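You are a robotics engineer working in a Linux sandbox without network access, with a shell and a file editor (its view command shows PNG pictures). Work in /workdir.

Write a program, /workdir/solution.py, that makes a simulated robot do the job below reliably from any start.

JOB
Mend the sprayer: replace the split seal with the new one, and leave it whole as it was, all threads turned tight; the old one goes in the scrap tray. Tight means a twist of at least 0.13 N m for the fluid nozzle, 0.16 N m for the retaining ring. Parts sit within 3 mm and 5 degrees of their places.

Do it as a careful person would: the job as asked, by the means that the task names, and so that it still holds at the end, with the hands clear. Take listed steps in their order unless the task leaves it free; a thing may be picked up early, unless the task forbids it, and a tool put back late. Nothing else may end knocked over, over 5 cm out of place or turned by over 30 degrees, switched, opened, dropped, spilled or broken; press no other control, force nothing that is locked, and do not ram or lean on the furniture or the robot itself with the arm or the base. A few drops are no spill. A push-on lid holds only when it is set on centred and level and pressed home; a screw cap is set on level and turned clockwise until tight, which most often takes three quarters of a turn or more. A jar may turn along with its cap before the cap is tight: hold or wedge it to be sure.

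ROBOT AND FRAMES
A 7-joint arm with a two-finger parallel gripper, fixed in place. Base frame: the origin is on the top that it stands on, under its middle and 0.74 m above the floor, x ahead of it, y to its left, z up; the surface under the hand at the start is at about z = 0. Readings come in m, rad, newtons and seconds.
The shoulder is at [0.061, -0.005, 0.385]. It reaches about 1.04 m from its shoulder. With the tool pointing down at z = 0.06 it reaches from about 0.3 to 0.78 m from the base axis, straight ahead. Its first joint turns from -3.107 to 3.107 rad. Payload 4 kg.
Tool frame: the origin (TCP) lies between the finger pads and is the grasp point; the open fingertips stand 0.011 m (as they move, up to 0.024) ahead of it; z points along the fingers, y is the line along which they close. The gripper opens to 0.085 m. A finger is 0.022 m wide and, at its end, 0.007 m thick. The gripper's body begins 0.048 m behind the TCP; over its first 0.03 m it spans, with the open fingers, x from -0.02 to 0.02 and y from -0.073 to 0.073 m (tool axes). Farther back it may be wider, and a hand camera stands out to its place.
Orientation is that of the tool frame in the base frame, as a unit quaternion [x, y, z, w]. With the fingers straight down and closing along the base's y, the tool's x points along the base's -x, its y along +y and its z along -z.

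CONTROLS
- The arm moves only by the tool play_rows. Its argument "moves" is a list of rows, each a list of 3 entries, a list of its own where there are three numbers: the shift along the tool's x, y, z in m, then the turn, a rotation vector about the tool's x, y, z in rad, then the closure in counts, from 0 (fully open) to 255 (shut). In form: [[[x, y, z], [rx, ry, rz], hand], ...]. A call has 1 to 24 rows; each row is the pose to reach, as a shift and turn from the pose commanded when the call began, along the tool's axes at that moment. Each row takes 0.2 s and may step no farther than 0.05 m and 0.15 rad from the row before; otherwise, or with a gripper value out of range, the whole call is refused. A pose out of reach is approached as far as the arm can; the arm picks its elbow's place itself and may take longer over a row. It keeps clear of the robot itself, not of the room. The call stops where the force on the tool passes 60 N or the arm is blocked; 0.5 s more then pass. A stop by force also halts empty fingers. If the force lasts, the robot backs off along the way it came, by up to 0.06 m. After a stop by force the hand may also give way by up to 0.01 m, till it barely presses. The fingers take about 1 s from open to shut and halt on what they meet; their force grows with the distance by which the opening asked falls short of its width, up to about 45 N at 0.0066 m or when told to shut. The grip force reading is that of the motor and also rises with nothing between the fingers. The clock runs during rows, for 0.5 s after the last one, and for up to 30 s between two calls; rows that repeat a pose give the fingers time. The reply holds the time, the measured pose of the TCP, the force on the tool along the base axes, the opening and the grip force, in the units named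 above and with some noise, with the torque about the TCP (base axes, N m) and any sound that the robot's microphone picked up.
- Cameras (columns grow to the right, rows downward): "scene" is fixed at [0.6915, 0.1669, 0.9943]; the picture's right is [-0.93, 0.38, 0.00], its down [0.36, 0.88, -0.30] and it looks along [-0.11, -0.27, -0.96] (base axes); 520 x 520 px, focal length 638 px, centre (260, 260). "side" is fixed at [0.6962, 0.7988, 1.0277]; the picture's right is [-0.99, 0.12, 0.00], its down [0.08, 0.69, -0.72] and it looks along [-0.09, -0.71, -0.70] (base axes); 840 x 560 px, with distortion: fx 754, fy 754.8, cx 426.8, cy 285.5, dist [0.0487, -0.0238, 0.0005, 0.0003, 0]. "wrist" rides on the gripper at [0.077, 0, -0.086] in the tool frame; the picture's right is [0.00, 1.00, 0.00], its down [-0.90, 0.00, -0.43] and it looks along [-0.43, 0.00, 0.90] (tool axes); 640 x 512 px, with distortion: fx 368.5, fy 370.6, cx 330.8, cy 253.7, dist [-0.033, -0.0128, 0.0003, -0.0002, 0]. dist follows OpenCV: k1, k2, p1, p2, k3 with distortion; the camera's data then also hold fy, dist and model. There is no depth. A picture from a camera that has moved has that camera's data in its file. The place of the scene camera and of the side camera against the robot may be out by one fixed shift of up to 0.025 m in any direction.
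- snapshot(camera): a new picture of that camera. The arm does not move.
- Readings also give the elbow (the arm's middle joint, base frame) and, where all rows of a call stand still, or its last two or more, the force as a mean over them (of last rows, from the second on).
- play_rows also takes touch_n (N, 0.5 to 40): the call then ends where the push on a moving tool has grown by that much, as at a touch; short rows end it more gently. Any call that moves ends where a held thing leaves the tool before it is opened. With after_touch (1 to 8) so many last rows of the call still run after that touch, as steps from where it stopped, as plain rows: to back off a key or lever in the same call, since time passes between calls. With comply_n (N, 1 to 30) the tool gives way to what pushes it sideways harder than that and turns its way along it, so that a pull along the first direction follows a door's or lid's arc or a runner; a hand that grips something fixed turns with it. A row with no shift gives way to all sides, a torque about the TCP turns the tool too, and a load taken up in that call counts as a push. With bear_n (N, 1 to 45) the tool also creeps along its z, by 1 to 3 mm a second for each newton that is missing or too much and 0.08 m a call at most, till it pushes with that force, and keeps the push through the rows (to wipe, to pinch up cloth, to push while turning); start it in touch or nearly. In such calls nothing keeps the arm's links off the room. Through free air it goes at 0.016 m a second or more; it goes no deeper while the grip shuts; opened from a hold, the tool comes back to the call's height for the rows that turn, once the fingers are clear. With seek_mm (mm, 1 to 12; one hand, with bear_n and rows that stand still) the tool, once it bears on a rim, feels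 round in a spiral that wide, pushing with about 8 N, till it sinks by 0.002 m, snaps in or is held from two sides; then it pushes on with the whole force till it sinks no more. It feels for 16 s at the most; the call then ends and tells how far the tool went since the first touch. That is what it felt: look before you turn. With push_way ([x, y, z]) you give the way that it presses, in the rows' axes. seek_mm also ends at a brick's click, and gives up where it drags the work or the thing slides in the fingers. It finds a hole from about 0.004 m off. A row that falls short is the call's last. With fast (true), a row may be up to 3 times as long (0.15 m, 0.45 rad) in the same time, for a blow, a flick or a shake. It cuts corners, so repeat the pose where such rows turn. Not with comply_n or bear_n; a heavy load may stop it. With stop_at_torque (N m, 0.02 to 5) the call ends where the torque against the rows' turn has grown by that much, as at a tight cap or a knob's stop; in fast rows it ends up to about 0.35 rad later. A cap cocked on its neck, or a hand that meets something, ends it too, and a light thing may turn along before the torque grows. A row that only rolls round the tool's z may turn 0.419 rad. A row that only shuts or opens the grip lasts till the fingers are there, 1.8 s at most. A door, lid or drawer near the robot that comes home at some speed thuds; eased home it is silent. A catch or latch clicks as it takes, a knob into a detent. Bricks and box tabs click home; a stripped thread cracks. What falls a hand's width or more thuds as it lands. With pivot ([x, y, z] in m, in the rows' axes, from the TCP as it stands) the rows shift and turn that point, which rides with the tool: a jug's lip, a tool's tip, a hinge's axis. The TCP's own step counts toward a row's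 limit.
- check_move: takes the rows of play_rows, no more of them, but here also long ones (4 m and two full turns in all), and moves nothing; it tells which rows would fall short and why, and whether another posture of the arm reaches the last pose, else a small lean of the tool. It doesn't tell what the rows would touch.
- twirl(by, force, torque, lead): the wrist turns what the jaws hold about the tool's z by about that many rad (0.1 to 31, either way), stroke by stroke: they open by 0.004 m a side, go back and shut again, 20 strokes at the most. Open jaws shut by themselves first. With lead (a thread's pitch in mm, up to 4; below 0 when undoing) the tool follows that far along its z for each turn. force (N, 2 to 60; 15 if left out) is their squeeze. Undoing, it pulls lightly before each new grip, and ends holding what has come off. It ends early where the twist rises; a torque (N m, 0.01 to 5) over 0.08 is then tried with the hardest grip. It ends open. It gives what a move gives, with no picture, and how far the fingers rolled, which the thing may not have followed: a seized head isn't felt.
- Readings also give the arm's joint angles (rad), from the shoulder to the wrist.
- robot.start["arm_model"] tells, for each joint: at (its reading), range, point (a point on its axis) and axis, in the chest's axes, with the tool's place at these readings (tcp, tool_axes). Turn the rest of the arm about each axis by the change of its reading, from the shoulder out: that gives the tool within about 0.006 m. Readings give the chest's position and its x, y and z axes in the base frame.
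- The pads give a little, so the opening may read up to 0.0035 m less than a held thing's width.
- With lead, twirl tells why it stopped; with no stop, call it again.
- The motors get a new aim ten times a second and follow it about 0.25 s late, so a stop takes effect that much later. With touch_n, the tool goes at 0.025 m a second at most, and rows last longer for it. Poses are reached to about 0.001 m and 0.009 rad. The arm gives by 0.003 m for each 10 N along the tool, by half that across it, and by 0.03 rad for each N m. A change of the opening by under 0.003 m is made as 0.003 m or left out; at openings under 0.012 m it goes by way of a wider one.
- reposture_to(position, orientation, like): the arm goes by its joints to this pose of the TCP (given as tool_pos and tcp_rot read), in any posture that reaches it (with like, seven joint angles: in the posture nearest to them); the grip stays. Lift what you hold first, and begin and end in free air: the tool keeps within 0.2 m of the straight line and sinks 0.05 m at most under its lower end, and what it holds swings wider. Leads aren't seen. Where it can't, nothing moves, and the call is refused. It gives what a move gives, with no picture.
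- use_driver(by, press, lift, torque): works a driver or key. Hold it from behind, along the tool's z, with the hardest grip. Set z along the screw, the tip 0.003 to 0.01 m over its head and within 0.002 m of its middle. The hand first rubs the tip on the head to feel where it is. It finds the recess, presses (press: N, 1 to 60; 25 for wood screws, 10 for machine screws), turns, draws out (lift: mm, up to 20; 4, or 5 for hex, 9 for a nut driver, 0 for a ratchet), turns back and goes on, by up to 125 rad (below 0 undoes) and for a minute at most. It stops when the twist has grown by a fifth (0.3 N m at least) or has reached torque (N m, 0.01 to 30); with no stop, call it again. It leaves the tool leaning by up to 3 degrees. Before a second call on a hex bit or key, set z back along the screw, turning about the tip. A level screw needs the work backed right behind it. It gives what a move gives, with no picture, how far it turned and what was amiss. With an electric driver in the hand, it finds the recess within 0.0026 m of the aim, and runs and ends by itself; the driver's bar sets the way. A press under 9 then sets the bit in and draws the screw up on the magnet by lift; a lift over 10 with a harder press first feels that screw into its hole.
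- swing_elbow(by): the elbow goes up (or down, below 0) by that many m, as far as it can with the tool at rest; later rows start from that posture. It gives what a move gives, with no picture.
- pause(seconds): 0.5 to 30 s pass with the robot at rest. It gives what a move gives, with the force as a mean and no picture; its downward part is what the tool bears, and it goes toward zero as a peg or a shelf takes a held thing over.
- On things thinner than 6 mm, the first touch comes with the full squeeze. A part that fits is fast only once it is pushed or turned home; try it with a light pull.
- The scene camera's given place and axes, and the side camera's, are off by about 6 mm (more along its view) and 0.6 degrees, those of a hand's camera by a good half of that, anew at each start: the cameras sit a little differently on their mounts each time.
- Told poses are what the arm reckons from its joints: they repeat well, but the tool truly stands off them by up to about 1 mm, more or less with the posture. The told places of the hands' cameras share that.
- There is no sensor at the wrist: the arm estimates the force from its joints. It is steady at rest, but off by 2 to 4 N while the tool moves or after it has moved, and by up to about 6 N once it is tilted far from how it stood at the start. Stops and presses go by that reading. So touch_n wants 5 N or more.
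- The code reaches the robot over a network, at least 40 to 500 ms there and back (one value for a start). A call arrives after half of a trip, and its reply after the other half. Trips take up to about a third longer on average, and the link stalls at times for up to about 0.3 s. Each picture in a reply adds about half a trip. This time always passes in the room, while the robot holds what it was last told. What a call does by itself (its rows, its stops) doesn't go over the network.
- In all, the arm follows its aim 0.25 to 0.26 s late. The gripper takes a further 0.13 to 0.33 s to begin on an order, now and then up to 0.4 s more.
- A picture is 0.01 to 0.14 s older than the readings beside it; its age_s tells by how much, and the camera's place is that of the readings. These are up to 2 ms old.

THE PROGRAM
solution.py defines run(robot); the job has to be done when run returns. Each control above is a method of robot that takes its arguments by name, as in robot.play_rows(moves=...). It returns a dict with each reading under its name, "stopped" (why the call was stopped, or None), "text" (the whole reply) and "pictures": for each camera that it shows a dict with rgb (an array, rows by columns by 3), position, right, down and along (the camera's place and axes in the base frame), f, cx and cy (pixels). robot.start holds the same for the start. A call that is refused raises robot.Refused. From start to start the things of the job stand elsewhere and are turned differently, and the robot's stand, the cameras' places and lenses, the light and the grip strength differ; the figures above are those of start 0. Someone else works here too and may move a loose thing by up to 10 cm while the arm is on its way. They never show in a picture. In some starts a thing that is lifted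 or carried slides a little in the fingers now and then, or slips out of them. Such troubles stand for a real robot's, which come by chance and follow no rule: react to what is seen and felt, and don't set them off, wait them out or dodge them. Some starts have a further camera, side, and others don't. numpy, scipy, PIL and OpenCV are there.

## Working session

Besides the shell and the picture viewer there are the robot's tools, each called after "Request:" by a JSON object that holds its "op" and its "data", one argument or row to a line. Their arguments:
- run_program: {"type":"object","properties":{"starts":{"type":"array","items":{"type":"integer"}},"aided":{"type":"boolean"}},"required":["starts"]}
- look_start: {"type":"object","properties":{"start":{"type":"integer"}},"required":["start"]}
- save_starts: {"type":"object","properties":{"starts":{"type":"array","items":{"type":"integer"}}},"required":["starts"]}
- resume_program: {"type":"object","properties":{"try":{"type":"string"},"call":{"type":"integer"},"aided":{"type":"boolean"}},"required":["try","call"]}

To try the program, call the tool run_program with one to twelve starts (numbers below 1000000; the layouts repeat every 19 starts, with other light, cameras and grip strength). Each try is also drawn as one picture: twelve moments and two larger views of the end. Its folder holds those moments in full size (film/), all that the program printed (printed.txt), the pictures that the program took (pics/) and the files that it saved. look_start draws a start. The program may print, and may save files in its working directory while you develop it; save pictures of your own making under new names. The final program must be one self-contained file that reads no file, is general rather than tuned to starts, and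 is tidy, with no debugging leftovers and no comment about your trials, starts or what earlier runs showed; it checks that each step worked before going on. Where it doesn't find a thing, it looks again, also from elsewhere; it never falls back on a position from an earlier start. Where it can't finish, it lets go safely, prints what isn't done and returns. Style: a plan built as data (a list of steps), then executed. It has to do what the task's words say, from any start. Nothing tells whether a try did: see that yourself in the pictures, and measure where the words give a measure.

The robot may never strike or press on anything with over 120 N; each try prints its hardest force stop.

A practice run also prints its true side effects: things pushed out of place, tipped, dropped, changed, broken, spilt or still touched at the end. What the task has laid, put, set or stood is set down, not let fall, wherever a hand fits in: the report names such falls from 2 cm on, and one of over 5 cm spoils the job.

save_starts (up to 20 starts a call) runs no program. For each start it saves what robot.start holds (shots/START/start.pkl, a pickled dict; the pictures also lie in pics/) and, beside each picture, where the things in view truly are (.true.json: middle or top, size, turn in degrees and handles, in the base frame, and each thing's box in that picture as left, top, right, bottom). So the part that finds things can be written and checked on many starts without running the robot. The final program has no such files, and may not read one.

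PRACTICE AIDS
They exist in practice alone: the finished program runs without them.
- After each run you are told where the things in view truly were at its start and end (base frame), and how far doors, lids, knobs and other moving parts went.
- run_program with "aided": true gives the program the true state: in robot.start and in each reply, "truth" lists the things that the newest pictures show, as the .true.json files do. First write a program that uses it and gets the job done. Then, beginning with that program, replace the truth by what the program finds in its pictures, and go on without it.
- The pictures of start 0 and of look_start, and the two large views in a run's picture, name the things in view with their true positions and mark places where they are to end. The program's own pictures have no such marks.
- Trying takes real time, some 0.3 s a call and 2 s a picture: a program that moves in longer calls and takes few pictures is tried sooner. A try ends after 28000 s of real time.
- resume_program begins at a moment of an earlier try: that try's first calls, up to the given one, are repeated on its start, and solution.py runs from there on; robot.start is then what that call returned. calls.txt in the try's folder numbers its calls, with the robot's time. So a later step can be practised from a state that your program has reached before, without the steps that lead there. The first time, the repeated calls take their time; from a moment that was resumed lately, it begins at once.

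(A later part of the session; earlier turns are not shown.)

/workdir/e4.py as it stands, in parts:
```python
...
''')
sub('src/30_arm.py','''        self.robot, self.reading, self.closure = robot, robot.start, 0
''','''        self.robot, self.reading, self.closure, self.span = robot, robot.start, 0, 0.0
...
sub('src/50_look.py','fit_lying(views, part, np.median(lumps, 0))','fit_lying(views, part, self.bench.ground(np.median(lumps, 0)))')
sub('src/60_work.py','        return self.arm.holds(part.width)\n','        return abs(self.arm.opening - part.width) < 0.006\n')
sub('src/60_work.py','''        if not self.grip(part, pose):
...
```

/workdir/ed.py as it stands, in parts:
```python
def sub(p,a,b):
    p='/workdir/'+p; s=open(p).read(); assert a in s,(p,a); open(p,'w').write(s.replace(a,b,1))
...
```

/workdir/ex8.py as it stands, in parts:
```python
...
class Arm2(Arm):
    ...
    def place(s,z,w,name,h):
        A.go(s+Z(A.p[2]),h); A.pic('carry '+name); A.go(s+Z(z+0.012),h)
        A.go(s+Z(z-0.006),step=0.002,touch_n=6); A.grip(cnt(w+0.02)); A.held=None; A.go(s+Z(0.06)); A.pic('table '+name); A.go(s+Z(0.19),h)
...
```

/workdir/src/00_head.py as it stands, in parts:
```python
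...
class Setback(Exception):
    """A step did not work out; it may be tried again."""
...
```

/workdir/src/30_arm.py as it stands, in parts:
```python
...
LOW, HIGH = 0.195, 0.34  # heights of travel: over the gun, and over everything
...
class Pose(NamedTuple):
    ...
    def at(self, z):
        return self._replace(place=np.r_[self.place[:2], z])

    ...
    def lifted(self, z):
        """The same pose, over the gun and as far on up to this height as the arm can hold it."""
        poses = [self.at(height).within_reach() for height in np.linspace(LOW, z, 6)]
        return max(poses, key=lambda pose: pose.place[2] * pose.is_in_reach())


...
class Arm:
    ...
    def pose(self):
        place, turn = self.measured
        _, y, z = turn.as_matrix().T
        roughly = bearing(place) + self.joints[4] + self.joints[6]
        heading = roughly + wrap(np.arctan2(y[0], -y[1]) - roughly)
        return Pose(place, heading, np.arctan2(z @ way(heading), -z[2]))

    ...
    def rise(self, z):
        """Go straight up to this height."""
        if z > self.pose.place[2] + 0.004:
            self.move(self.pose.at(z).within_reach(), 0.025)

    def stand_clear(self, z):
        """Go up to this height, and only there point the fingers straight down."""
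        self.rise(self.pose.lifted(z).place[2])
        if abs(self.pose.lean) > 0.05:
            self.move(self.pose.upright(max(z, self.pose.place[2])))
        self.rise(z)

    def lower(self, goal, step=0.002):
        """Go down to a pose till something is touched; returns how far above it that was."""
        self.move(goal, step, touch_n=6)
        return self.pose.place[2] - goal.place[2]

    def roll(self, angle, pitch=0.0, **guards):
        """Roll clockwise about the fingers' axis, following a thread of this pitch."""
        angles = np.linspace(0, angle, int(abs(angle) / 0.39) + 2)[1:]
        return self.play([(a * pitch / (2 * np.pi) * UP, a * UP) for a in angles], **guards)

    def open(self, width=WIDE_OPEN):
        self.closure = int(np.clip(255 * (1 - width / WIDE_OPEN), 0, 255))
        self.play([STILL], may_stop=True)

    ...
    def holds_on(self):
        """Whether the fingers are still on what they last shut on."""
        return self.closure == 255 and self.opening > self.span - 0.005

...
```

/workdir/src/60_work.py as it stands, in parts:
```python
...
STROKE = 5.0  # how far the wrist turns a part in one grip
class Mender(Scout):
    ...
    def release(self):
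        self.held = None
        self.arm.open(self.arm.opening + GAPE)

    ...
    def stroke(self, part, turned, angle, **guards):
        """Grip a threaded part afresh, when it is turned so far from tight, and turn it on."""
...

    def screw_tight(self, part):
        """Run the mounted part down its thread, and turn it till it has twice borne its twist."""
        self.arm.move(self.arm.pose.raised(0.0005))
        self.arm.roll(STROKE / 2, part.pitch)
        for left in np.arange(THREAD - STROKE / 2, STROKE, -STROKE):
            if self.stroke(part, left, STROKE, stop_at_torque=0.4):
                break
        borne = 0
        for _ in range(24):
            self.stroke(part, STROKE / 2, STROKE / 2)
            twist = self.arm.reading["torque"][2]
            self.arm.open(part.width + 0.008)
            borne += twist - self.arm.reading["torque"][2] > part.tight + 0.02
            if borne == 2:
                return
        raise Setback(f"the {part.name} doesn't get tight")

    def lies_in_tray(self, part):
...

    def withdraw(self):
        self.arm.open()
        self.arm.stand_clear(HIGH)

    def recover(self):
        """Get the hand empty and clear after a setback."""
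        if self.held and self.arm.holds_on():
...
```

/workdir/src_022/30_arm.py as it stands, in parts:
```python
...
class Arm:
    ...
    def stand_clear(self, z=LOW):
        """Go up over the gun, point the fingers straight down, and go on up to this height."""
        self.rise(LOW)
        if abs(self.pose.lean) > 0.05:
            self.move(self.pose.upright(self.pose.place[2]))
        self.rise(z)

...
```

```bash
cd /workdir && cat src/10_view.py src/20_find.py; cat dev.py; cat exc.py; cat tw.py; cat ends.py
```

```text
# ---------------------------------------------------------------- pictures

def sample(image, px):
    """Bilinear look-up of an image at pixel positions of any shape (..., 2)."""
    flat = np.asarray(px, np.float32).reshape(-1, 2)
    rows = len(flat) // 1024 + 1
    grid = np.zeros((rows * 1024, 2), np.float32)
    grid[:len(flat)] = flat
    got = cv2.remap(image, grid.reshape(rows, 1024, 2), None, cv2.INTER_LINEAR)
    return got.reshape(rows * 1024, -1)[:len(flat)].reshape(px.shape[:-1] + image.shape[2:])


def slopes(image):
    """The gradients along the columns and the rows."""
    return [cv2.Sobel(image, cv2.CV_32F, *order, scale=0.125) for order in ((1, 0), (0, 1))]


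def told_pose(picture):
    axes = np.stack([picture[key] for key in ("right", "down", "along")], 1)
    return np.array(picture["position"], float), Rot.from_matrix(axes)


class Rig(NamedTuple):
    """How the wrist camera's told pose relates to the tool, and how far it is out."""

    place: np.ndarray                # as told, in the tool frame
    turn: Rot
    drift: np.ndarray = np.zeros(3)  # what all its told places are out by, in the base frame
    mount: np.ndarray = np.zeros(6)  # shift and turn to the true camera, in its own axes


class View:
    """A picture with its camera. With a rig, it also knows where the hand was."""

    def __init__(self, picture, rig=None, opening=None, bench_tint=None):
        self.rgb = np.ascontiguousarray(picture["rgb"])
        self.focal = np.array([picture["f"], picture.get("fy", picture["f"])], float)
        self.centre = np.array([picture["cx"], picture["cy"]], float)
        self.dist = np.array(picture.get("dist", np.zeros(5)), float)
        self.told_place, self.told_turn = told_pose(picture)
        if rig:
            self.told_place -= rig.drift
            self.hand_turn = self.told_turn * rig.turn.inv()
            self.hand_place = self.told_place - self.hand_turn.apply(rig.place)
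        self.set_mount(rig.mount if rig else np.zeros(6))
        self.clear = np.zeros(self.rgb.shape[:2], np.float32)
        self.clear[3:-3, 3:-3] = 1
        for box in finger_boxes(opening) if opening is not None else ():
            px = self.pixel(self.hand_place + self.hand_turn.apply(lattice(*box)))
            cv2.fillConvexPoly(self.clear, cv2.convexHull(np.int32(np.round(px))), 0)
        self.log = np.log(cv2.GaussianBlur(self.rgb.astype(np.float32), (0, 0), 0.8) + 16)
        self.slopes = slopes(self.log)
        self.tint = self.log @ np.float32([[1 / 3, -1, -0.5], [1 / 3, 0, 1], [1 / 3, 1, -0.5]])
        self.usual_tint = np.median(self.tint[self.clear > 0][::5], 0)
        self.tint -= self.usual_tint if bench_tint is None else bench_tint

    def set_mount(self, mount):
        told_axes = self.told_turn.as_matrix()
        self.place = self.told_place + told_axes @ mount[:3]
        self.axes = told_axes @ cv2.Rodrigues(np.array(mount[3:], float))[0]

    def pixel(self, points):
        local = (points - self.place) @ self.axes
        xy = np.clip(local[..., :2] / np.maximum(local[..., 2:], 1e-3), -1.3, 1.3)
        k1, k2, p1, p2, k3 = self.dist
        x, y = xy[..., 0], xy[..., 1]
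        r2 = x * x + y * y
        bend = 1 + r2 * (k1 + r2 * (k2 + r2 * k3))
        bent = np.stack([x * bend + 2 * p1 * x * y + p2 * (r2 + 2 * x * x),
                         y * bend + 2 * p2 * x * y + p1 * (r2 + 2 * y * y)], -1)
        return bent * self.focal + self.centre

    def level_grid(self, z):
        """A square of points at height z round the middle of the view, and their spacing."""
        height, along = self.place[2] - z, self.axes[:, 2]
        gap = min(0.6, 1.2 * height) / 320
        steps = np.arange(-320, 321) * gap
        middle = self.place - along * height / min(along[2], -0.5)
        return np.stack(np.meshgrid(middle[0] + steps, middle[1] + steps, z), -1)[:, :, 0], gap

    def sees(self, points):
        return sample(self.clear, self.pixel(points)) > 0.99

    def shows(self, points, colour):
        """Which of these points are in sight and have this colour."""
        px = self.pixel(points)
        low, high = np.transpose(colour)
        tint = sample(self.tint, px)
        return ((tint > low) & (tint < high)).all(-1) & (sample(self.clear, px) > 0.99)

    def share(self, points, *colours):
        """The share of those points in sight that have one of these colours or lie in glare."""
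        points = points[self.sees(points)]
        glare = sample(self.rgb, self.pixel(points)).max(-1) > 248
        shown = np.any([glare, *(self.shows(points, colour) for colour in colours)], 0)
        return shown.sum() / max(len(points), 1)

    def trace(self, points, tangents):
        """The pixels and unit normals of an outline."""
        px = self.pixel(points)
        ahead = self.pixel(points + 1e-4 * tangents) - px
        ahead /= np.linalg.norm(ahead, axis=-1, keepdims=True) + 1e-12
        return px, np.stack([ahead[..., 1], -ahead[..., 0]], -1)

    def contrast(self, px, normal):
        """How strong an edge with this normal is at these pixels, from 0 to 1."""
        gx, gy = (sample(slope, px) for slope in self.slopes)
        nx, ny = normal[..., :1], normal[..., 1:]
        across = np.linalg.norm(gx * nx + gy * ny, axis=-1)
        along = np.linalg.norm(gx * ny - gy * nx, axis=-1)
        strength = np.maximum(across - 0.5 * along, 0)
        return strength / (strength + 0.06) * (sample(self.clear, px) > 0.99)

    def best_shift(self, points, tangents, shifts):
        """Which of these shifts lays an outline best on the picture's edges."""
        scores = self.contrast(*self.trace(points + shifts[:, None], tangents)).mean(1)
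        return shifts[scores.argmax()]

    def edges_near(self, px, normal, reach):
        """The strongest edge within reach pixels along each normal, with its weight."""
        steps = np.arange(-reach, reach + 0.01, 0.25)
        got = self.contrast(px[:, None] + steps[:, None] * normal[:, None], normal[:, None])
        best = np.argmax(got * (1 - 0.15 * (steps / reach) ** 2), 1)
        inner = np.clip(best, 1, len(steps) - 2)
        a, b, c = (got[np.arange(len(px)), inner + k] for k in (-1, 0, 1))
        shift = steps[inner] + 0.25 * np.clip(0.5 * (c - a) / (2 * b - a - c + 1e-6), -2, 2)
        return px + shift[:, None] * normal, b * ((best == inner) & (a > 0) & (c > 0))


def fit_edges(trace, views, start, spread, reaches=(2, 1.5, 1.5)):
    """Move parameters till the traced outlines lie on edges in all views.

    trace(parameters) gives pixels and normals for each view; spread is how far each
    parameter may plausibly lie from its start. Returns the parameters and, for each view,
    the mean contrast along the outline where it is in sight.
    """
    start, spread = np.array(start, float), np.array(spread, float)
    step, units = np.zeros(len(start)), np.eye(len(start))

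    def pixels(at):
        return np.concatenate([px for px, _ in trace(start + at * spread)])

    for reach in reaches:
        lines = trace(start + step * spread)
        px, normal = join(lines)
        goal, weight = join(view.edges_near(*each, reach) for view, each in zip(views, lines))
        miss = ((px - goal) * normal).sum(1)
        slope = np.stack([((pixels(step + 0.01 * e) - px) * normal).sum(1) / 0.01 for e in units])
        change = np.zeros(len(step))
        for _ in range(6):
            weighted = slope * weight ** 2 / (1 + ((miss + change @ slope) / 0.5) ** 2)
            change = -np.linalg.solve(weighted @ slope.T + units, weighted @ miss + step)
        step += change
    best = start + step * spread
    return best, [view.contrast(px, normal).sum() / max(sample(view.clear, px).sum(), len(px) / 2)
                  for view, (px, normal) in zip(views, trace(best))]


# ---------------------------------------------------------------- finding things in a view

class Sighting(NamedTuple):
    place: np.ndarray
    turn: Rot = UPRIGHT
    score: float = 1.0


def best_first(sightings):
    return sorted(sightings, key=lambda sighting: -sighting.score)


def fit_part(view, part, place, reach, ways=LEVEL, turn=UPRIGHT):
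    """Where a part shows best, within reach of a place along the given ways."""
    points, tangents = part.outline(view.place - place, turn)
    count = int(reach * view.focal[0] / np.linalg.norm(view.place - place) / 1.3) + 1
    shifts = lattice(*[np.linspace(-reach, reach, 2 * count + 1)] * len(ways)) @ ways
    start = place + view.best_shift(points[::2] + place, tangents[::2], shifts)
    shift, (score,) = fit_edges(lambda s: [view.trace(points + start + s @ ways, tangents)],
                                [view], np.zeros(len(ways)), np.full(len(ways), 0.002))
    return Sighting(start + shift @ ways, turn, score)


def is_seen(view, part, fit):
    """Whether a fit has the part's outline and its colour."""
    face = circle(*part.face, fit.place)[0]
    return fit.score > part.plain and view.share(face, part.colour) > 0.4


def peaks(image, radius, count):
    """The indices of an image's highest local maxima, the highest first."""
    size = 2 * int(radius) + 1
    tops = np.argwhere((image == cv2.dilate(image, np.ones((size, size)))) & (image > 0))
    return [tuple(top) for top in tops[np.argsort(-image[tuple(tops.T)])[:count]]]


def upright_sightings(view, part, z, *grounds):
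    """Where the part is seen standing at height z on ground of these colours, the best first."""
    radius, height = part.rims[0]
    grid, gap = view.level_grid(z + height)
    gx, gy = slopes(sample(view.log, view.pixel(grid)))
    energy = (gx * gx + gy * gy).sum(-1)
    weight = view.sees(grid) / (energy + 0.04 * np.sqrt(energy) + 1e-9)
    steps = np.arange(-int(radius / gap) - 4, int(radius / gap) + 5)
    x, y = np.meshgrid(steps, steps)
    band = np.exp(-0.5 * (np.hypot(x, y) - radius / gap) ** 2)
    band /= band.sum() * (x * x + y * y + 1e-9)
    roundness = (cv2.filter2D((gx * gx - gy * gy).sum(-1) * weight, -1, band * (x * x - y * y))
                 + cv2.filter2D((gx * gy).sum(-1) * weight, -1, band * 4 * x * y))
    coloured = cv2.blur(np.float32(view.shows(grid, part.colour)), (len(steps),) * 2) > 0.05
    tops = [grid[top] for top in peaks(roundness * coloured, radius / gap, 25)]
    if grounds:
        tops = [top for top in tops
                if view.share(circle(part.section[:, 0].max() + 0.008, 0, top)[0], *grounds) > 0.55]
    fits = [fit_part(view, part, top - height * UP, 0.007) for top in tops[:6]]
    return best_first(fit for fit in fits if is_seen(view, part, fit))


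def lump_sightings(view, part, z):
    """Where something of about the part's size and colour lies at height z, in whatever way."""
    radius = part.section[:, 0].max()
    grid, gap = view.level_grid(z + radius)
    edgy = np.linalg.norm(np.dstack(slopes(sample(view.log, view.pixel(grid)))), axis=-1)
    edgy = np.float32(np.minimum(edgy / gap, 100) * view.sees(grid))
    size = 0.8 * radius / gap
    (xx, xy), (_, yy) = (slopes(slope) for slope in slopes(cv2.GaussianBlur(edgy, (0, 0), size)))
    lumps = -(xx + yy + np.hypot(xx - yy, 2 * xy)) * size ** 2
    found = []
    for top in peaks(lumps * (lumps > 20), 2 * radius / gap, 40):
        inside, outside = (circle(size, 0, grid[top])[0] for size in (0.7 * radius, radius + 0.018))
        if (view.sees(outside).mean() > 0.75 and view.share(outside, BENCH_TOP, STAND_GREEN) > 0.55
                and view.share(inside, part.colour) > 0.1):
            found.append(Sighting(grid[top] - radius * UP, score=lumps[top]))
    return found


def fit_lying(views, part, foot):
    """How a part lies near a place; the sighting's place is under the middle of its wall."""
    model = replace(part, rims=part.section[part.section[:, 0] > 0])
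    steps = np.arange(-0.4 * part.width, 0.4 * part.width, 0.001)
    feet = foot + lattice(steps, steps) @ LEVEL

    def outlines(turn, height):
        offset = height * UP - turn.apply(part.section[1, 1] / 2 * UP) * [1, 1, 0]
        ribs = part.ribs if height else 0
        shown = [model.outline(view.place - foot - offset, turn, ribs) for view in views]
        return [(view, points + offset, tangents) for view, (points, tangents) in zip(views, shown)]

    def rough(turn, height):
        scores = sum(view.contrast(*view.trace(feet[:, None] + points[::3], tangents[::3])).mean(1)
                     for view, points, tangents in outlines(turn, height))
        return Sighting(feet[scores.argmax()], turn, scores.max())

    def fine(fit, height):
        edges = outlines(fit.turn, height)

        def trace(at):
            place, turn = fit.place + at[:2] @ LEVEL, spin(at[2])
            return [view.trace(place + turn.apply(points), turn.apply(tangents))
                    for view, points, tangents in edges]

        at, scores = fit_edges(trace, views, np.zeros(3), [0.002, 0.002, 0.1], (3, 2, 1.5))
        doubt = 0.05 * (height == 0)  # plain circles fit a little on anything
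        return Sighting(fit.place + at[:2] @ LEVEL, spin(at[2]) * fit.turn, np.mean(scores) - doubt)

    fits = []
    for tilt, height in ((0, 0.0), *part.rests):
        turns = [Rot.from_euler("ZY", [yaw, tilt], degrees=True)
                 for yaw in range(0, 360, 12 if tilt % 180 else 360)]
        fits += [fine(fit, height) for fit in best_first(rough(turn, height) for turn in turns)[:3]]
    return best_first(fits)[0]


def gun_sightings(view):
    """Where a blue ring is seen at the head's height with a green stand beside it."""
    found = []
    yaws = np.radians(np.arange(0, 360, 2))
    for ring in upright_sightings(view, RING, RING.seat):
        foot = ring.place - RING.seat * UP
        green = [view.shows(foot + spin(yaw).apply(STAND_TOP), STAND_GREEN).mean() for yaw in yaws]
        green = gaussian_filter1d(green, 3, mode="wrap")
        if green.max() > 0.35:
            found.append(Sighting(foot, spin(yaws[green.argmax()]), ring.score * green.max()))
    return best_first(found)


def tray_sightings(view, z):
    """The red patches that might be the tray; the score is how much of one is in sight."""
    grid, gap = view.level_grid(z + TRAY_RIM / 2)
    red = cv2.morphologyEx(np.uint8(view.shows(grid, TRAY_RED)), cv2.MORPH_OPEN, np.ones((5, 5)))
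    found = []
    for contour in cv2.findContours(red, cv2.RETR_EXTERNAL, cv2.CHAIN_APPROX_SIMPLE)[0]:
        (column, row), size, _ = cv2.minAreaRect(contour)
        shares = np.sort(size) * gap / TRAY_SIZE
        if cv2.contourArea(contour) * gap ** 2 > 0.002 and shares.max() < 1.4:
            middle = grid[0, 0] + [column * gap, row * gap, TRAY_FLOOR - TRAY_RIM / 2]
            found.append(Sighting(middle, score=shares.min()))
    return best_first(found)


def horn_yaw(views, place):
    """The direction of the horns of the cap at this place, but for half a turn."""
    points, tangents, normals = HORN_EDGES
    yaws = np.radians(np.arange(0, 180, 0.5))
    scores = np.zeros(len(yaws))
    for view, (k, yaw) in itertools.product(views, enumerate(yaws)):
        turn = spin(yaw)
        rays = turn.inv().apply(view.place - place) - points
        shown = ((normals * rays[:, None]).sum(-1) > 0).any(1)
        edges = view.trace(place + turn.apply(points[shown]), turn.apply(tangents[shown]))
        scores[k] += view.contrast(*edges).mean()
    return yaws[gaussian_filter1d(scores, 4, mode="wrap").argmax()]


# ---------------------------------------------------------------- calibrating the wrist camera

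MOUNT_SPREAD = [0.003] * 3 + [0.005] * 3


def trace_pads(view):
    points, tangents = PAD_EDGES
    turn = view.hand_turn
    return view.trace(view.hand_place + turn.apply(points), turn.apply(tangents))


def rig_from_pads(picture, reading):
    """A first calibration from one picture of the open fingers."""
    place, turn = told_pose(picture)
    back = Rot.from_quat(reading["tcp_rot"]).inv()
    rig = Rig(back.apply(place - reading["tool_pos"]), back * turn)
    view = View(picture, rig)
    points, tangents = (view.hand_turn.apply(each) for each in PAD_EDGES)
    across, along = np.arange(-9, 9.1, 0.75), np.arange(-16, 16.1, 2)
    shifts = turn.apply(lattice(across, across, along) / 1000)
    shift = view.best_shift(view.hand_place + points[::2], tangents[::2], shifts)

    def trace(mount):
        view.set_mount(mount)
        return [trace_pads(view)]

    start = np.r_[-turn.inv().apply(shift), 0, 0, 0]
    mount, (score,) = fit_edges(trace, [view], start, [0.003] * 3 + [0.001] * 3, (4, 3, 2, 1.5))
    if score < 0.6:
        raise Setback("the fingers don't show in the wrist picture")
    return rig._replace(mount=mount)


def calibrate(rig, shots, gun):
    """Fit the camera's mount and the gun together to (picture, reading) pairs from all round."""
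    turns = Rot.from_quat([reading["tcp_rot"] for _, reading in shots])
    offsets = [told_pose(picture)[0] - reading["tool_pos"] for picture, reading in shots]
    terms = np.concatenate([np.c_[axes, LEVEL.T] for axes in turns.as_matrix()])
    fit = np.linalg.lstsq(terms, np.concatenate(offsets), rcond=None)[0]
    told_turns = Rot.from_quat([told_pose(picture)[1].as_quat() for picture, _ in shots])
    rig = Rig(fit[:3], (turns.inv() * told_turns).mean(), fit[3:] @ LEVEL, rig.mount)
    views = [View(picture, rig, WIDE_OPEN) for picture, _ in shots]
    unmasked = [View(picture, rig) for picture, _ in shots]

    steps = np.arange(-0.006, 0.0061, 0.0005)
    place = np.median([view.best_shift(*HEAD_EDGES, gun.place + lattice(steps, steps) @ LEVEL)
                       for view in views], 0)

    def trace(values):
        for view in views + unmasked:
            view.set_mount(values[:6])
        points, tangents = (spin(values[9]).apply(each) for each in join([HEAD_EDGES, STAND_EDGES]))
        return ([view.trace(values[6:9] + points, tangents) for view in views]
                + [trace_pads(view) for view in unmasked])

    def score(values):
        return sum(view.contrast(*edges).mean() for view, edges in zip(views, trace(values)))

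    yaws = gun.turn.as_rotvec()[2] + np.arange(-0.3, 0.3, 0.008)
    start = max((np.r_[rig.mount, place, yaw] for yaw in yaws), key=score)
    values, scores = fit_edges(trace, views + unmasked, start, MOUNT_SPREAD + [0.002] * 3 + [0.02],
                               (4, 4, 3, 2, 1.5, 1.5))
    if min(scores) < 0.5:
        raise Setback("the gun's outline doesn't fit all pictures")
    return rig._replace(mount=values[:6]), Sighting(values[6:9], spin(values[9]), min(scores))


# ================= development logging (not part of the final program)
import pickle as _pk, sys as _sys, traceback as _tb, builtins as _bi
np.set_printoptions(suppress=True, precision=4, linewidth=220)
_LOG = None; _K = {}; _M = [None]; _N = [0, 0]; _T = [0.0]
def L(*a):
    _bi.print('%6.1f #%d' % (_T[0], _N[0]), *a, file=_LOG, flush=True)
def print(*a):
    L('PRINT', *a); _bi.print('%.0f' % _T[0], *[str(x)[:150] for x in a])
def _tr(n):
    t = _K.get(n)
    return None if t is None else (t.get('centre', t.get('top')), t.get('yaw'), t.get('tilt'))
class _Proxy:
    def __init__(s, r):
        s._r = r; s.start = r.start; s.Refused = r.Refused; s._last = r.start; s._ref = None; s._upd(r.start)
    def _upd(s, rep):
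        m = _M[0]; held = m.held.name if m and m.held else None
        for t in rep.get('truth', []):
            c = np.array(t.get('centre', t.get('top'))); k = _K.get(t['name'])
            if t['name'] == held and 'tool_pos' in rep:
                o = Rot.from_quat(rep['tcp_rot']).inv().apply(c - rep['tool_pos']) * 1000
                if s._ref is None or s._ref[0] != held: s._ref = held, o
                if np.abs(o - s._ref[1]).max() > 1.8: L('SLID', held, (o - s._ref[1]).round(1), t['tilt'], c); s._ref = held, o
            elif k is not None and t['name'] != held and np.linalg.norm(k['c'] - c) > 0.016: L('MOVED', t['name'], k['c'], c, t.get('tilt'))
            _K[t['name']] = dict(t, c=c, when=_N[0])
        if not held: s._ref = None
    def __getattr__(s, name):
        def f(**kw):
            _N[0] += 1
            rep = getattr(s._r, name)(**kw)
            if name == 'snapshot':
                m = _M[0]; pic = dict(rep['pictures'][kw['camera']]); _N[1] += 1
                _pk.dump((pic, {k: v for k, v in s._last.items() if k not in ('pictures', 'text')}, rep.get('truth', []), m and m.held and m.held.name), open('p%04d.pkl' % _N[0], 'wb'))
            else:
                s._last = rep; _T[0] = rep['clock']
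                extra = {k: v for k, v in kw.items() if k != 'moves'}
                L('  .', name[:5], len(kw.get('moves', [])), extra or '', rep['tool_pos'], 'F', rep['ft_force'], 'Tz', rep['torque'][2], 'w', rep['width'], 'j', rep['joint angles'][2::4], (rep['stopped'] or '')[:110])
                if name in ('twirl',) or 'seek_mm' in kw or 'sound' in rep['text'] or 'heard' in rep['text']:
                    skip = ('clock', 'tool_pos', 'tcp_rot', 'ft_force', 'torque:', 'width', 'grasp_force', 'joint angles', 'elbow', 'chest', 'mean', 'joints')
                    L('   |', ' | '.join(l for l in rep['text'].split('\n') if not l.startswith(skip)))
            s._upd(rep)
            return rep
        return f
def _short(x):
    if isinstance(x, Part): return x.name
    if isinstance(x, Pose): return 'P(%s h%.3f l%.2f)' % (x.place, x.heading, x.lean)
    if isinstance(x, Sighting): return 'S(%s %.2f%s)' % (x.place, x.score, '' if x.turn is UPRIGHT else ' ax%s' % x.turn.apply(UP).round(2))
    if isinstance(x, (list, tuple)): return '[' + ', '.join(map(_short, x)) + ']'
    if isinstance(x, (View, Scout, Bench)): return ''
    if isinstance(x, float): return '%.4f' % x
    return str(x)
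def _wrap(owner, name):
    g = owner[name] if isinstance(owner, dict) else getattr(owner, name)
    def f(*a, **k):
        r = g(*a, **k); p = [x for x in a if isinstance(x, Part)] or ([CAP] if 'cap' in name else [a[0].held] if 'in_hand' in name else [])
        L(name, ' '.join(map(_short, a)), '->', _short(r), _tr(p[0].name) if p else '')
        return r
    if isinstance(owner, dict): owner[name] = f
    else: setattr(owner, name, f)
for _n in ('fit_in_hand', 'height_on_gun', 'cap_error', 'inspect', 'mount', 'loose_sightings', 'grip', 'set_down', 'lumps', 'examine'): _wrap(Mender, _n)
for _n in ('gun_sightings', 'tray_sightings', 'is_seen'): _wrap(globals(), _n)
_wrap(Bench, 'way_into_tray'); _wrap(Bench, 'free_spot'); _wrap(Bench, 'righting')
_works = works
def works(what, action, *a):
    if a and isinstance(a[0], Mender): _M[0] = a[0]
    L('STEP', what); r = _works(what, action, *a); m = _M[0]
    if m.bench:
        _pk.dump((tuple(m.rig), tuple(m.bench.gun), m.bench_tint, m.bench.bare, m.bench.low), open('cal.pkl', 'wb'))
        if what == 'find the gun': L('GUN', m.bench.gun.place, np.degrees(m.bench.gun.turn.as_rotvec()[2]), m.bench.gun.score, _tr('air cap'))
    return r
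_share = View.share
def _sh(self, pts, *c):
    r = _share(self, pts, *c)
    if c == (TRAY_RED,) and len(pts) == 200: L("TRAYSHARE", "%.2f" % r, "%.2f" % self.sees(pts).mean())
    return r
View.share = _sh
_run = run
def run(robot):
    global _LOG
    _LOG = open('log.txt', 'w')
    try: _run(_Proxy(robot))
    except Exception: L(_tb.format_exc()); _bi.print(_tb.format_exc()[-900:])
    for n in _K: L('END', n, _tr(n))

def run(robot):
    a = Arm(robot)
    def yaw():
        T = robot.snapshot(camera='wrist').get('truth', []); return [t['yaw'] for t in T if t['name'] == 'fluid nozzle']
    def sweep(name, step, n):
        a.open(0.0268); base = a.reading['torque'][2]; a.squeeze(); y0 = yaw(); out = [round(a.reading['torque'][2] - base, 2)]; h0 = a.pose.heading
        for _ in range(n):
            a.play([(np.zeros(3), step * UP)]); out.append(round(a.reading['torque'][2] - base, 2))
        b = a.reading['torque'][2]; a.open(0.0268)
        _bi.print(name, step, y0, yaw(), 'turned %.0f' % np.degrees(a.pose.heading - h0), 'base %.2f %.2f' % (base, a.reading['torque'][2]), 'grip', out)
    a.closure = 175
    sweep('cw', 0.004, 14); sweep('cw', 0.03, 10); sweep('ccw', -0.004, 20); sweep('ccw', -0.02, 20); sweep('ccw', -0.05, 10); sweep('cw', 0.05, 10); sweep('cw', 0.03, 24)
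import glob,re,sys
for f in sorted(glob.glob('runs/%s*/log.txt'%sys.argv[1])):
    L=open(f).read().split('\n'); out=[]
    for i,l in enumerate(L):
        if re.search(r'mount  (fluid|retain)',l):
            j=next((k for k in range(i,len(L)) if 'height_on_gun' in L[k] or 'PRINT' in L[k]),len(L))
            P=[(int(x.split()[4]),float(re.search(r'Tz (\S+)',x)[1]),float(re.search(r' w (\S+)',x)[1])) for x in L[i:j] if '  . play' in x]
            tw=[round(a[1]-b[1],2) for a,b in zip(P,P[1:]) if a[0]==7 and b[0]==1 and b[2]>a[2]+0.003]
            out.append(tw)
    print(f[5:-8],out)
import sys,glob,re
for d in sorted(glob.glob('/workdir/runs/%s_start*'%sys.argv[1]),key=lambda d:int(d.split('start')[1])):
    L=open(d+'/log.txt').read().split('\n')
    print(d.split('/')[-1],[re.sub(r'.*PRINT (Setback )?','',l)[:95] for l in L if 'PRINT' in l and 'made to' not in l][:9])
```

```bash
cd /workdir && cat runs/026_start149/printed.txt; python tw.py 025; grep -n "mount  fluid" runs/025_start149/log.txt
```

```text
cw 0.004 [-12.0] [-12.0] turned -3 base -0.03 -0.06 grip [-0.03, 0.11, 0.09, -0.08, 0.13, 0.03, 0.07, 0.03, 0.02, -0.07, 0.08, -0.04, 0.1, 0.08, 0.11]
cw 0.03 [-12.0] [-13.0] turned -17 base -0.08 -0.10 grip [-0.06, 0.19, 0.19, 0.2, 0.29, 0.36, 0.38, 0.34, 0.24, 0.24, 0.25]
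ccw -0.004 [-13.0] [-12.0] turned 4 base -0.09 -0.07 grip [0.02, 0.04, -0.12, -0.04, -0.15, -0.05, -0.16, -0.02, -0.11, -0.01, -0.12, -0.02, -0.1, -0.01, -0.09, -0.01, -0.05, -0.02, -0.08, -0.05, -0.04]
ccw -0.02 [-12.0] [-8.0] turned 23 base -0.07 -0.14 grip [0.0, -0.17, -0.11, -0.14, -0.06, -0.06, -0.16, -0.16, -0.24, -0.27, -0.25, -0.33, -0.41, -0.43, -0.4, -0.43, -0.37, -0.26, -0.22, -0.37, -0.31]
ccw -0.05 [-8.0] [-2.0] turned 29 base -0.14 0.00 grip [-0.12, -0.15, -0.07, 0.03, -0.05, -0.02, 0.01, -0.05, -0.16, -0.1, -0.09]
cw 0.05 [-2.0] [-5.0] turned -29 base 0.00 -0.10 grip [-0.02, 0.09, 0.15, 0.24, 0.2, 0.14, 0.16, 0.18, 0.1, 0.08, 0.02]
cw 0.03 [-5.0] [-9.0] turned -42 base -0.10 -0.02 grip [0.02, 0.18, 0.15, 0.19, 0.23, 0.21, 0.25, 0.25, 0.25, 0.24, 0.31, 0.35, 0.29, 0.33, 0.27, 0.33, 0.26, 0.3, 0.29, 0.32, 0.28, 0.23, 0.25, 0.32, 0.24]
025_start121 [[-0.05, 0.03, 0.29, 0.14, 0.23], [0.01, 0.31, 0.46]]
025_start140 [[-0.02, 0.24, 0.22], [0.09, 0.37, 0.51]]
025_start141 [[-0.04, 0.23, 0.24], [0.03, 0.64, 0.86]]
025_start142 [[0.13, 0.3, 0.18], [-0.12, 0.63, 0.51]]
025_start143 [[-0.2, 0.35, 0.08, 0.09, 0.0, 0.13, 0.1, 0.23], [-0.03, 0.38, 0.49]]
025_start144 [[0.06, 0.15, 0.23, -0.07, 0.18], [-0.03, 0.66, 0.48]]
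025_start145 [[0.04, 0.15, 0.12, 0.07, 0.01, 0.15, 0.28, 0.1, 0.16], [-0.05, 0.68, 0.49]]
025_start146 [[-0.08, 0.01, 0.1, 0.07, 0.14, 0.07, 0.08, 0.16, 0.02, 0.14, 0.16], [0.1, 0.42, 0.42]]
025_start147 [[0.08, 0.2, 0.23], [0.01, 0.22, 0.26]]
025_start148 [[0.15, 0.1, 0.07, 0.18, 0.16], [-0.12, 0.34, 0.41]]
025_start149 [[0.01, 0.1, 0.1, 0.03, 0.06, 0.01, 0.13, -0.01, 0.03, 0.1, 0.19, 0.09, 0.03, 0.07, 0.16], [0.0, 0.65, 0.63]]
025_start150 [[-0.06, 0.15, 0.13, 0.22, 0.17], [-0.02, 0.69, 0.43]]
318: 456.6 #256 mount  fluid nozzle -> None ([0.325, 0.35, 0.13], 9.0, 0)
```

```bash
cd /workdir && ls runs/025_start141 | grep -v '^p0' ; cat runs/025_start141/printed.txt | tail -30; sed -n '/mount  fluid/,/height_on_gun/p' runs/025_start141/log.txt | cut -c1-200
```

```text
cal.pkl
calls.txt
film
film.png
log.txt
pics
printed.txt
solution.py
695 The sprayer is mended.
 450.2 #258 mount  fluid nozzle -> None ([0.583, 0.018, 0.13], 57.0, 0)
 451.1 #259   . play_ 2  [0.5834, 0.0179, 0.1452] F [0.3, 0.1, -1.0] Tz 0.0 w 0.0188 j [-0.023, -0.019] 
 453.7 #260   . play_ 7  [0.5829, 0.0174, 0.1447] F [-2.1, -2.6, -2.5] Tz -0.08 w 0.0188 j [1.03, -1.77] 
 455.8 #261   . play_ 1  [0.583, 0.0174, 0.1448] F [-0.1, 0.0, 0.4] Tz -0.04 w 0.0277 j [1.026, -1.775] 
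 460.3 #262   . play_ 13  [0.5836, 0.0174, 0.1454] F [0.0, -0.2, 1.5] Tz -0.1 w 0.0277 j [-1.028, 1.782] 
 461.3 #263   . play_ 2  [0.5839, 0.0172, 0.144] F [0.0, -0.6, 1.7] Tz -0.06 w 0.0277 j [-1.023, 1.778] 
 462.7 #264   . play_ 1  [0.5839, 0.0174, 0.144] F [0.5, -0.2, 1.3] Tz -0.05 w 0.0188 j [-1.023, 1.778] 
 467.2 #265   . play_ 13 {'stop_at_torque': 0.4} [0.5837, 0.0181, 0.1428] F [-1.1, -1.8, 0.9] Tz -0.03 w 0.0188 j [0.977, -1.796] 
 468.4 #266   . play_ 1  [0.5837, 0.0181, 0.1428] F [-0.1, -0.2, 0.9] Tz 0.02 w 0.0277 j [0.976, -1.796] 
 472.9 #267   . play_ 13  [0.5836, 0.0173, 0.1427] F [-0.2, -0.8, 0.2] Tz -0.04 w 0.0277 j [-0.995, 1.796] 
 473.9 #268   . play_ 2  [0.5834, 0.0173, 0.1428] F [-0.2, -0.8, 0.3] Tz -0.04 w 0.0277 j [-0.991, 1.791] 
 475.4 #269   . play_ 1  [0.5828, 0.0181, 0.1426] F [-0.4, -1.4, 0.4] Tz -0.01 w 0.0188 j [-0.991, 1.789] 
 479.8 #270   . play_ 13 {'stop_at_torque': 0.4} [0.5832, 0.0174, 0.1416] F [-0.3, -2.5, 2.4] Tz -0.1 w 0.0188 j [1.11, -1.728] 
 481.0 #271   . play_ 1  [0.5833, 0.0175, 0.1417] F [0.6, -1.0, 1.7] Tz -0.08 w 0.0277 j [1.108, -1.728] 
 485.5 #272   . play_ 13  [0.5838, 0.0177, 0.1422] F [0.4, -1.7, 0.7] Tz -0.13 w 0.0277 j [-0.995, 1.775] 
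 486.5 #273   . play_ 2  [0.5834, 0.0179, 0.1419] F [1.1, -1.0, 1.0] Tz -0.14 w 0.0277 j [-0.99, 1.772] 
 487.9 #274   . play_ 1  [0.5834, 0.0178, 0.1421] F [1.0, -1.4, 1.2] Tz -0.17 w 0.0188 j [-0.991, 1.778] 
 492.6 #275   . play_ 13 {'stop_at_torque': 0.4} [0.5837, 0.018, 0.1407] F [2.3, 0.3, 2.8] Tz 0.02 w 0.0188 j [1.11, -1.728] 
 493.8 #276   . play_ 1  [0.5829, 0.0173, 0.1409] F [0.3, 0.4, 1.0] Tz -0.02 w 0.0277 j [1.108, -1.73] 
 497.3 #277   . play_ 10  [0.5829, 0.0177, 0.1408] F [1.1, 0.2, 1.0] Tz -0.09 w 0.0277 j [-0.576, 0.791] 
 498.3 #278   . play_ 2  [0.5829, 0.0178, 0.1409] F [1.4, -0.4, 0.8] Tz -0.07 w 0.0277 j [-0.574, 0.787] 
 499.7 #279   . play_ 1  [0.583, 0.0178, 0.1409] F [1.6, -1.0, 0.6] Tz -0.05 w 0.0188 j [-0.574, 0.787] 
 502.5 #280   . play_ 7  [0.5829, 0.0187, 0.1406] F [-1.4, -1.4, 1.5] Tz 0.09 w 0.0188 j [0.288, -1.018] 
 503.5 #281   . play_ 1  [0.5833, 0.0179, 0.1403] F [-0.4, 0.1, 1.6] Tz -0.14 w 0.0277 j [0.288, -1.016] 
 504.3 #282   . play_ 1  [0.5833, 0.018, 0.1404] F [-0.5, 0.0, 1.6] Tz -0.14 w 0.0277 j [0.288, -1.016] 
 506.9 #283   . play_ 7  [0.5832, 0.0177, 0.1402] F [0.9, -1.3, 0.4] Tz -0.05 w 0.0277 j [-0.396, 0.934] 
 507.9 #284   . play_ 2  [0.5831, 0.0176, 0.1405] F [-0.2, -1.0, 0.0] Tz -0.01 w 0.0277 j [-0.394, 0.93] 
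 509.3 #285   . play_ 1  [0.583, 0.0176, 0.1405] F [-0.6, -1.2, 1.6] Tz -0.05 w 0.0188 j [-0.394, 0.93] 
 512.1 #286   . play_ 7  [0.5829, 0.0183, 0.1402] F [-0.5, -0.3, 1.3] Tz 0.18 w 0.0188 j [0.271, -1.025] 
 513.1 #287   . play_ 1  [0.583, 0.0182, 0.1401] F [-0.2, -0.3, 1.3] Tz -0.06 w 0.0277 j [0.271, -1.026] 
 514.3 #288   . play_ 1  [0.5829, 0.0182, 0.1401] F [-0.3, -0.3, 1.2] Tz -0.08 w 0.0487 j [0.271, -1.026] 
 515.7 #289   . play_ 1  [0.5829, 0.0182, 0.1401] F [-0.2, -0.4, 1.2] Tz -0.08 w 0.0851 j [0.271, -1.026] 
 517.1 #290   . play_ 4  [0.5829, 0.018, 0.196] F [0.1, -0.7, 0.4] Tz -0.07 w 0.0851 j [0.298, -1.049] 
 518.5 #291   . play_ 4  [0.5839, 0.0177, 0.1949] F [-0.1, -1.2, 2.0] Tz -0.13 w 0.0851 j [0.382, -1.314] 
 519.5 #292   . play_ 2  [0.5831, 0.0173, 0.1719] F [-0.3, -1.7, 2.8] Tz -0.14 w 0.0851 j [0.368, -1.302] 
 525.0 #294   . play_ 23  [0.5833, 0.0176, 0.1721] F [0.3, 0.5, -0.4] Tz -0.07 w 0.0851 j [-0.361, 0.934] 
 526.4 #295   . play_ 4  [0.5834, 0.0182, 0.1724] F [1.0, -0.1, 1.4] Tz -0.16 w 0.0851 j [-0.456, 1.237] 
 526.4 #296 height_on_gun  fluid nozzle -> 0.0001 ([0.583, 0.018, 0.126], 41.0, 0)
```

```bash
cd /workdir && cp -r src src_025 && cat > /tmp/p.py <<'EOF'
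from ed import sub, between
sub('src/30_arm.py', '''        self.rise(self.pose.lifted(z).place[2])
''', '''        self.rise(LOW)
        self.rise(self.pose.lifted(z).place[2])
''')
sub('src/60_work.py', '''        borne = 0
        for _ in range(24):
            self.stroke(part, STROKE / 2, STROKE / 2)
            twist = self.arm.reading["torque"][2]
            self.arm.open(part.width + 0.008)
            borne += twist - self.arm.reading["torque"][2] > part.tight + 0.02
            if borne == 2:
                return
        raise Setback(f"the {part.name} doesn't get tight")
''', '''        borne = 0
        for _ in range(16):
            self.stroke(part, STROKE / 2, STROKE / 2)
            borne += self.twist_borne(part) > part.tight + 0.03
            if borne == 2:
                return
        raise Setback(f"the {part.name} doesn't get tight")
''')
sub('src/60_work.py', '''    def screw_tight(self, part):
''', '''    def twist_borne(self, part):
        """Urge the gripped part on in short steps and let go; returns the twist that it bore."""
        twists = []
        for _ in range(6):
            self.arm.roll(0.03)
            twists.append(self.arm.reading["torque"][2])
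        self.arm.open(part.width + 0.008)
        return np.mean(twists[3:]) - self.arm.reading["torque"][2]

    def screw_tight(self, part):
''')
sub('src/60_work.py', '''    def withdraw(self):
        self.arm.open()
''', '''    def withdraw(self):
        """Take the hand up and away; what it still holds is first set down right below."""
        if self.held and self.arm.holds_on():
            self.arm.lower(self.arm.pose.at(self.bench.level), 0.005)
        self.release()
''')
sub('dev.py', "'lumps', 'examine')", "'lumps', 'examine', 'twist_borne')")
EOF
python /tmp/p.py 2>&1 || PYTHONPATH=. python /tmp/p.py; ./build.sh dev.py; diff -r src_025 src
```

```text
1587 solution.py
diff -r src_025/30_arm.py src/30_arm.py
156a157
>         self.rise(LOW)
diff -r src_025/60_work.py src/60_work.py
146a147,155
>     def twist_borne(self, part):
>         """Urge the gripped part on in short steps and let go; returns the twist that it bore."""
>         twists = []
>         for _ in range(6):
>             self.arm.roll(0.03)
>             twists.append(self.arm.reading["torque"][2])
>         self.arm.open(part.width + 0.008)
>         return np.mean(twists[3:]) - self.arm.reading["torque"][2]
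> 
155c164
<         for _ in range(24):
---
>         for _ in range(16):
157,159c166
<             twist = self.arm.reading["torque"][2]
<             self.arm.open(part.width + 0.008)
<             borne += twist - self.arm.reading["torque"][2] > part.tight + 0.02
---
>             borne += self.twist_borne(part) > part.tight + 0.03
240c247,250
<         self.arm.open()
---
>         """Take the hand up and away; what it still holds is first set down right below."""
>         if self.held and self.arm.holds_on():
>             self.arm.lower(self.arm.pose.at(self.bench.level), 0.005)
>         self.release()
```

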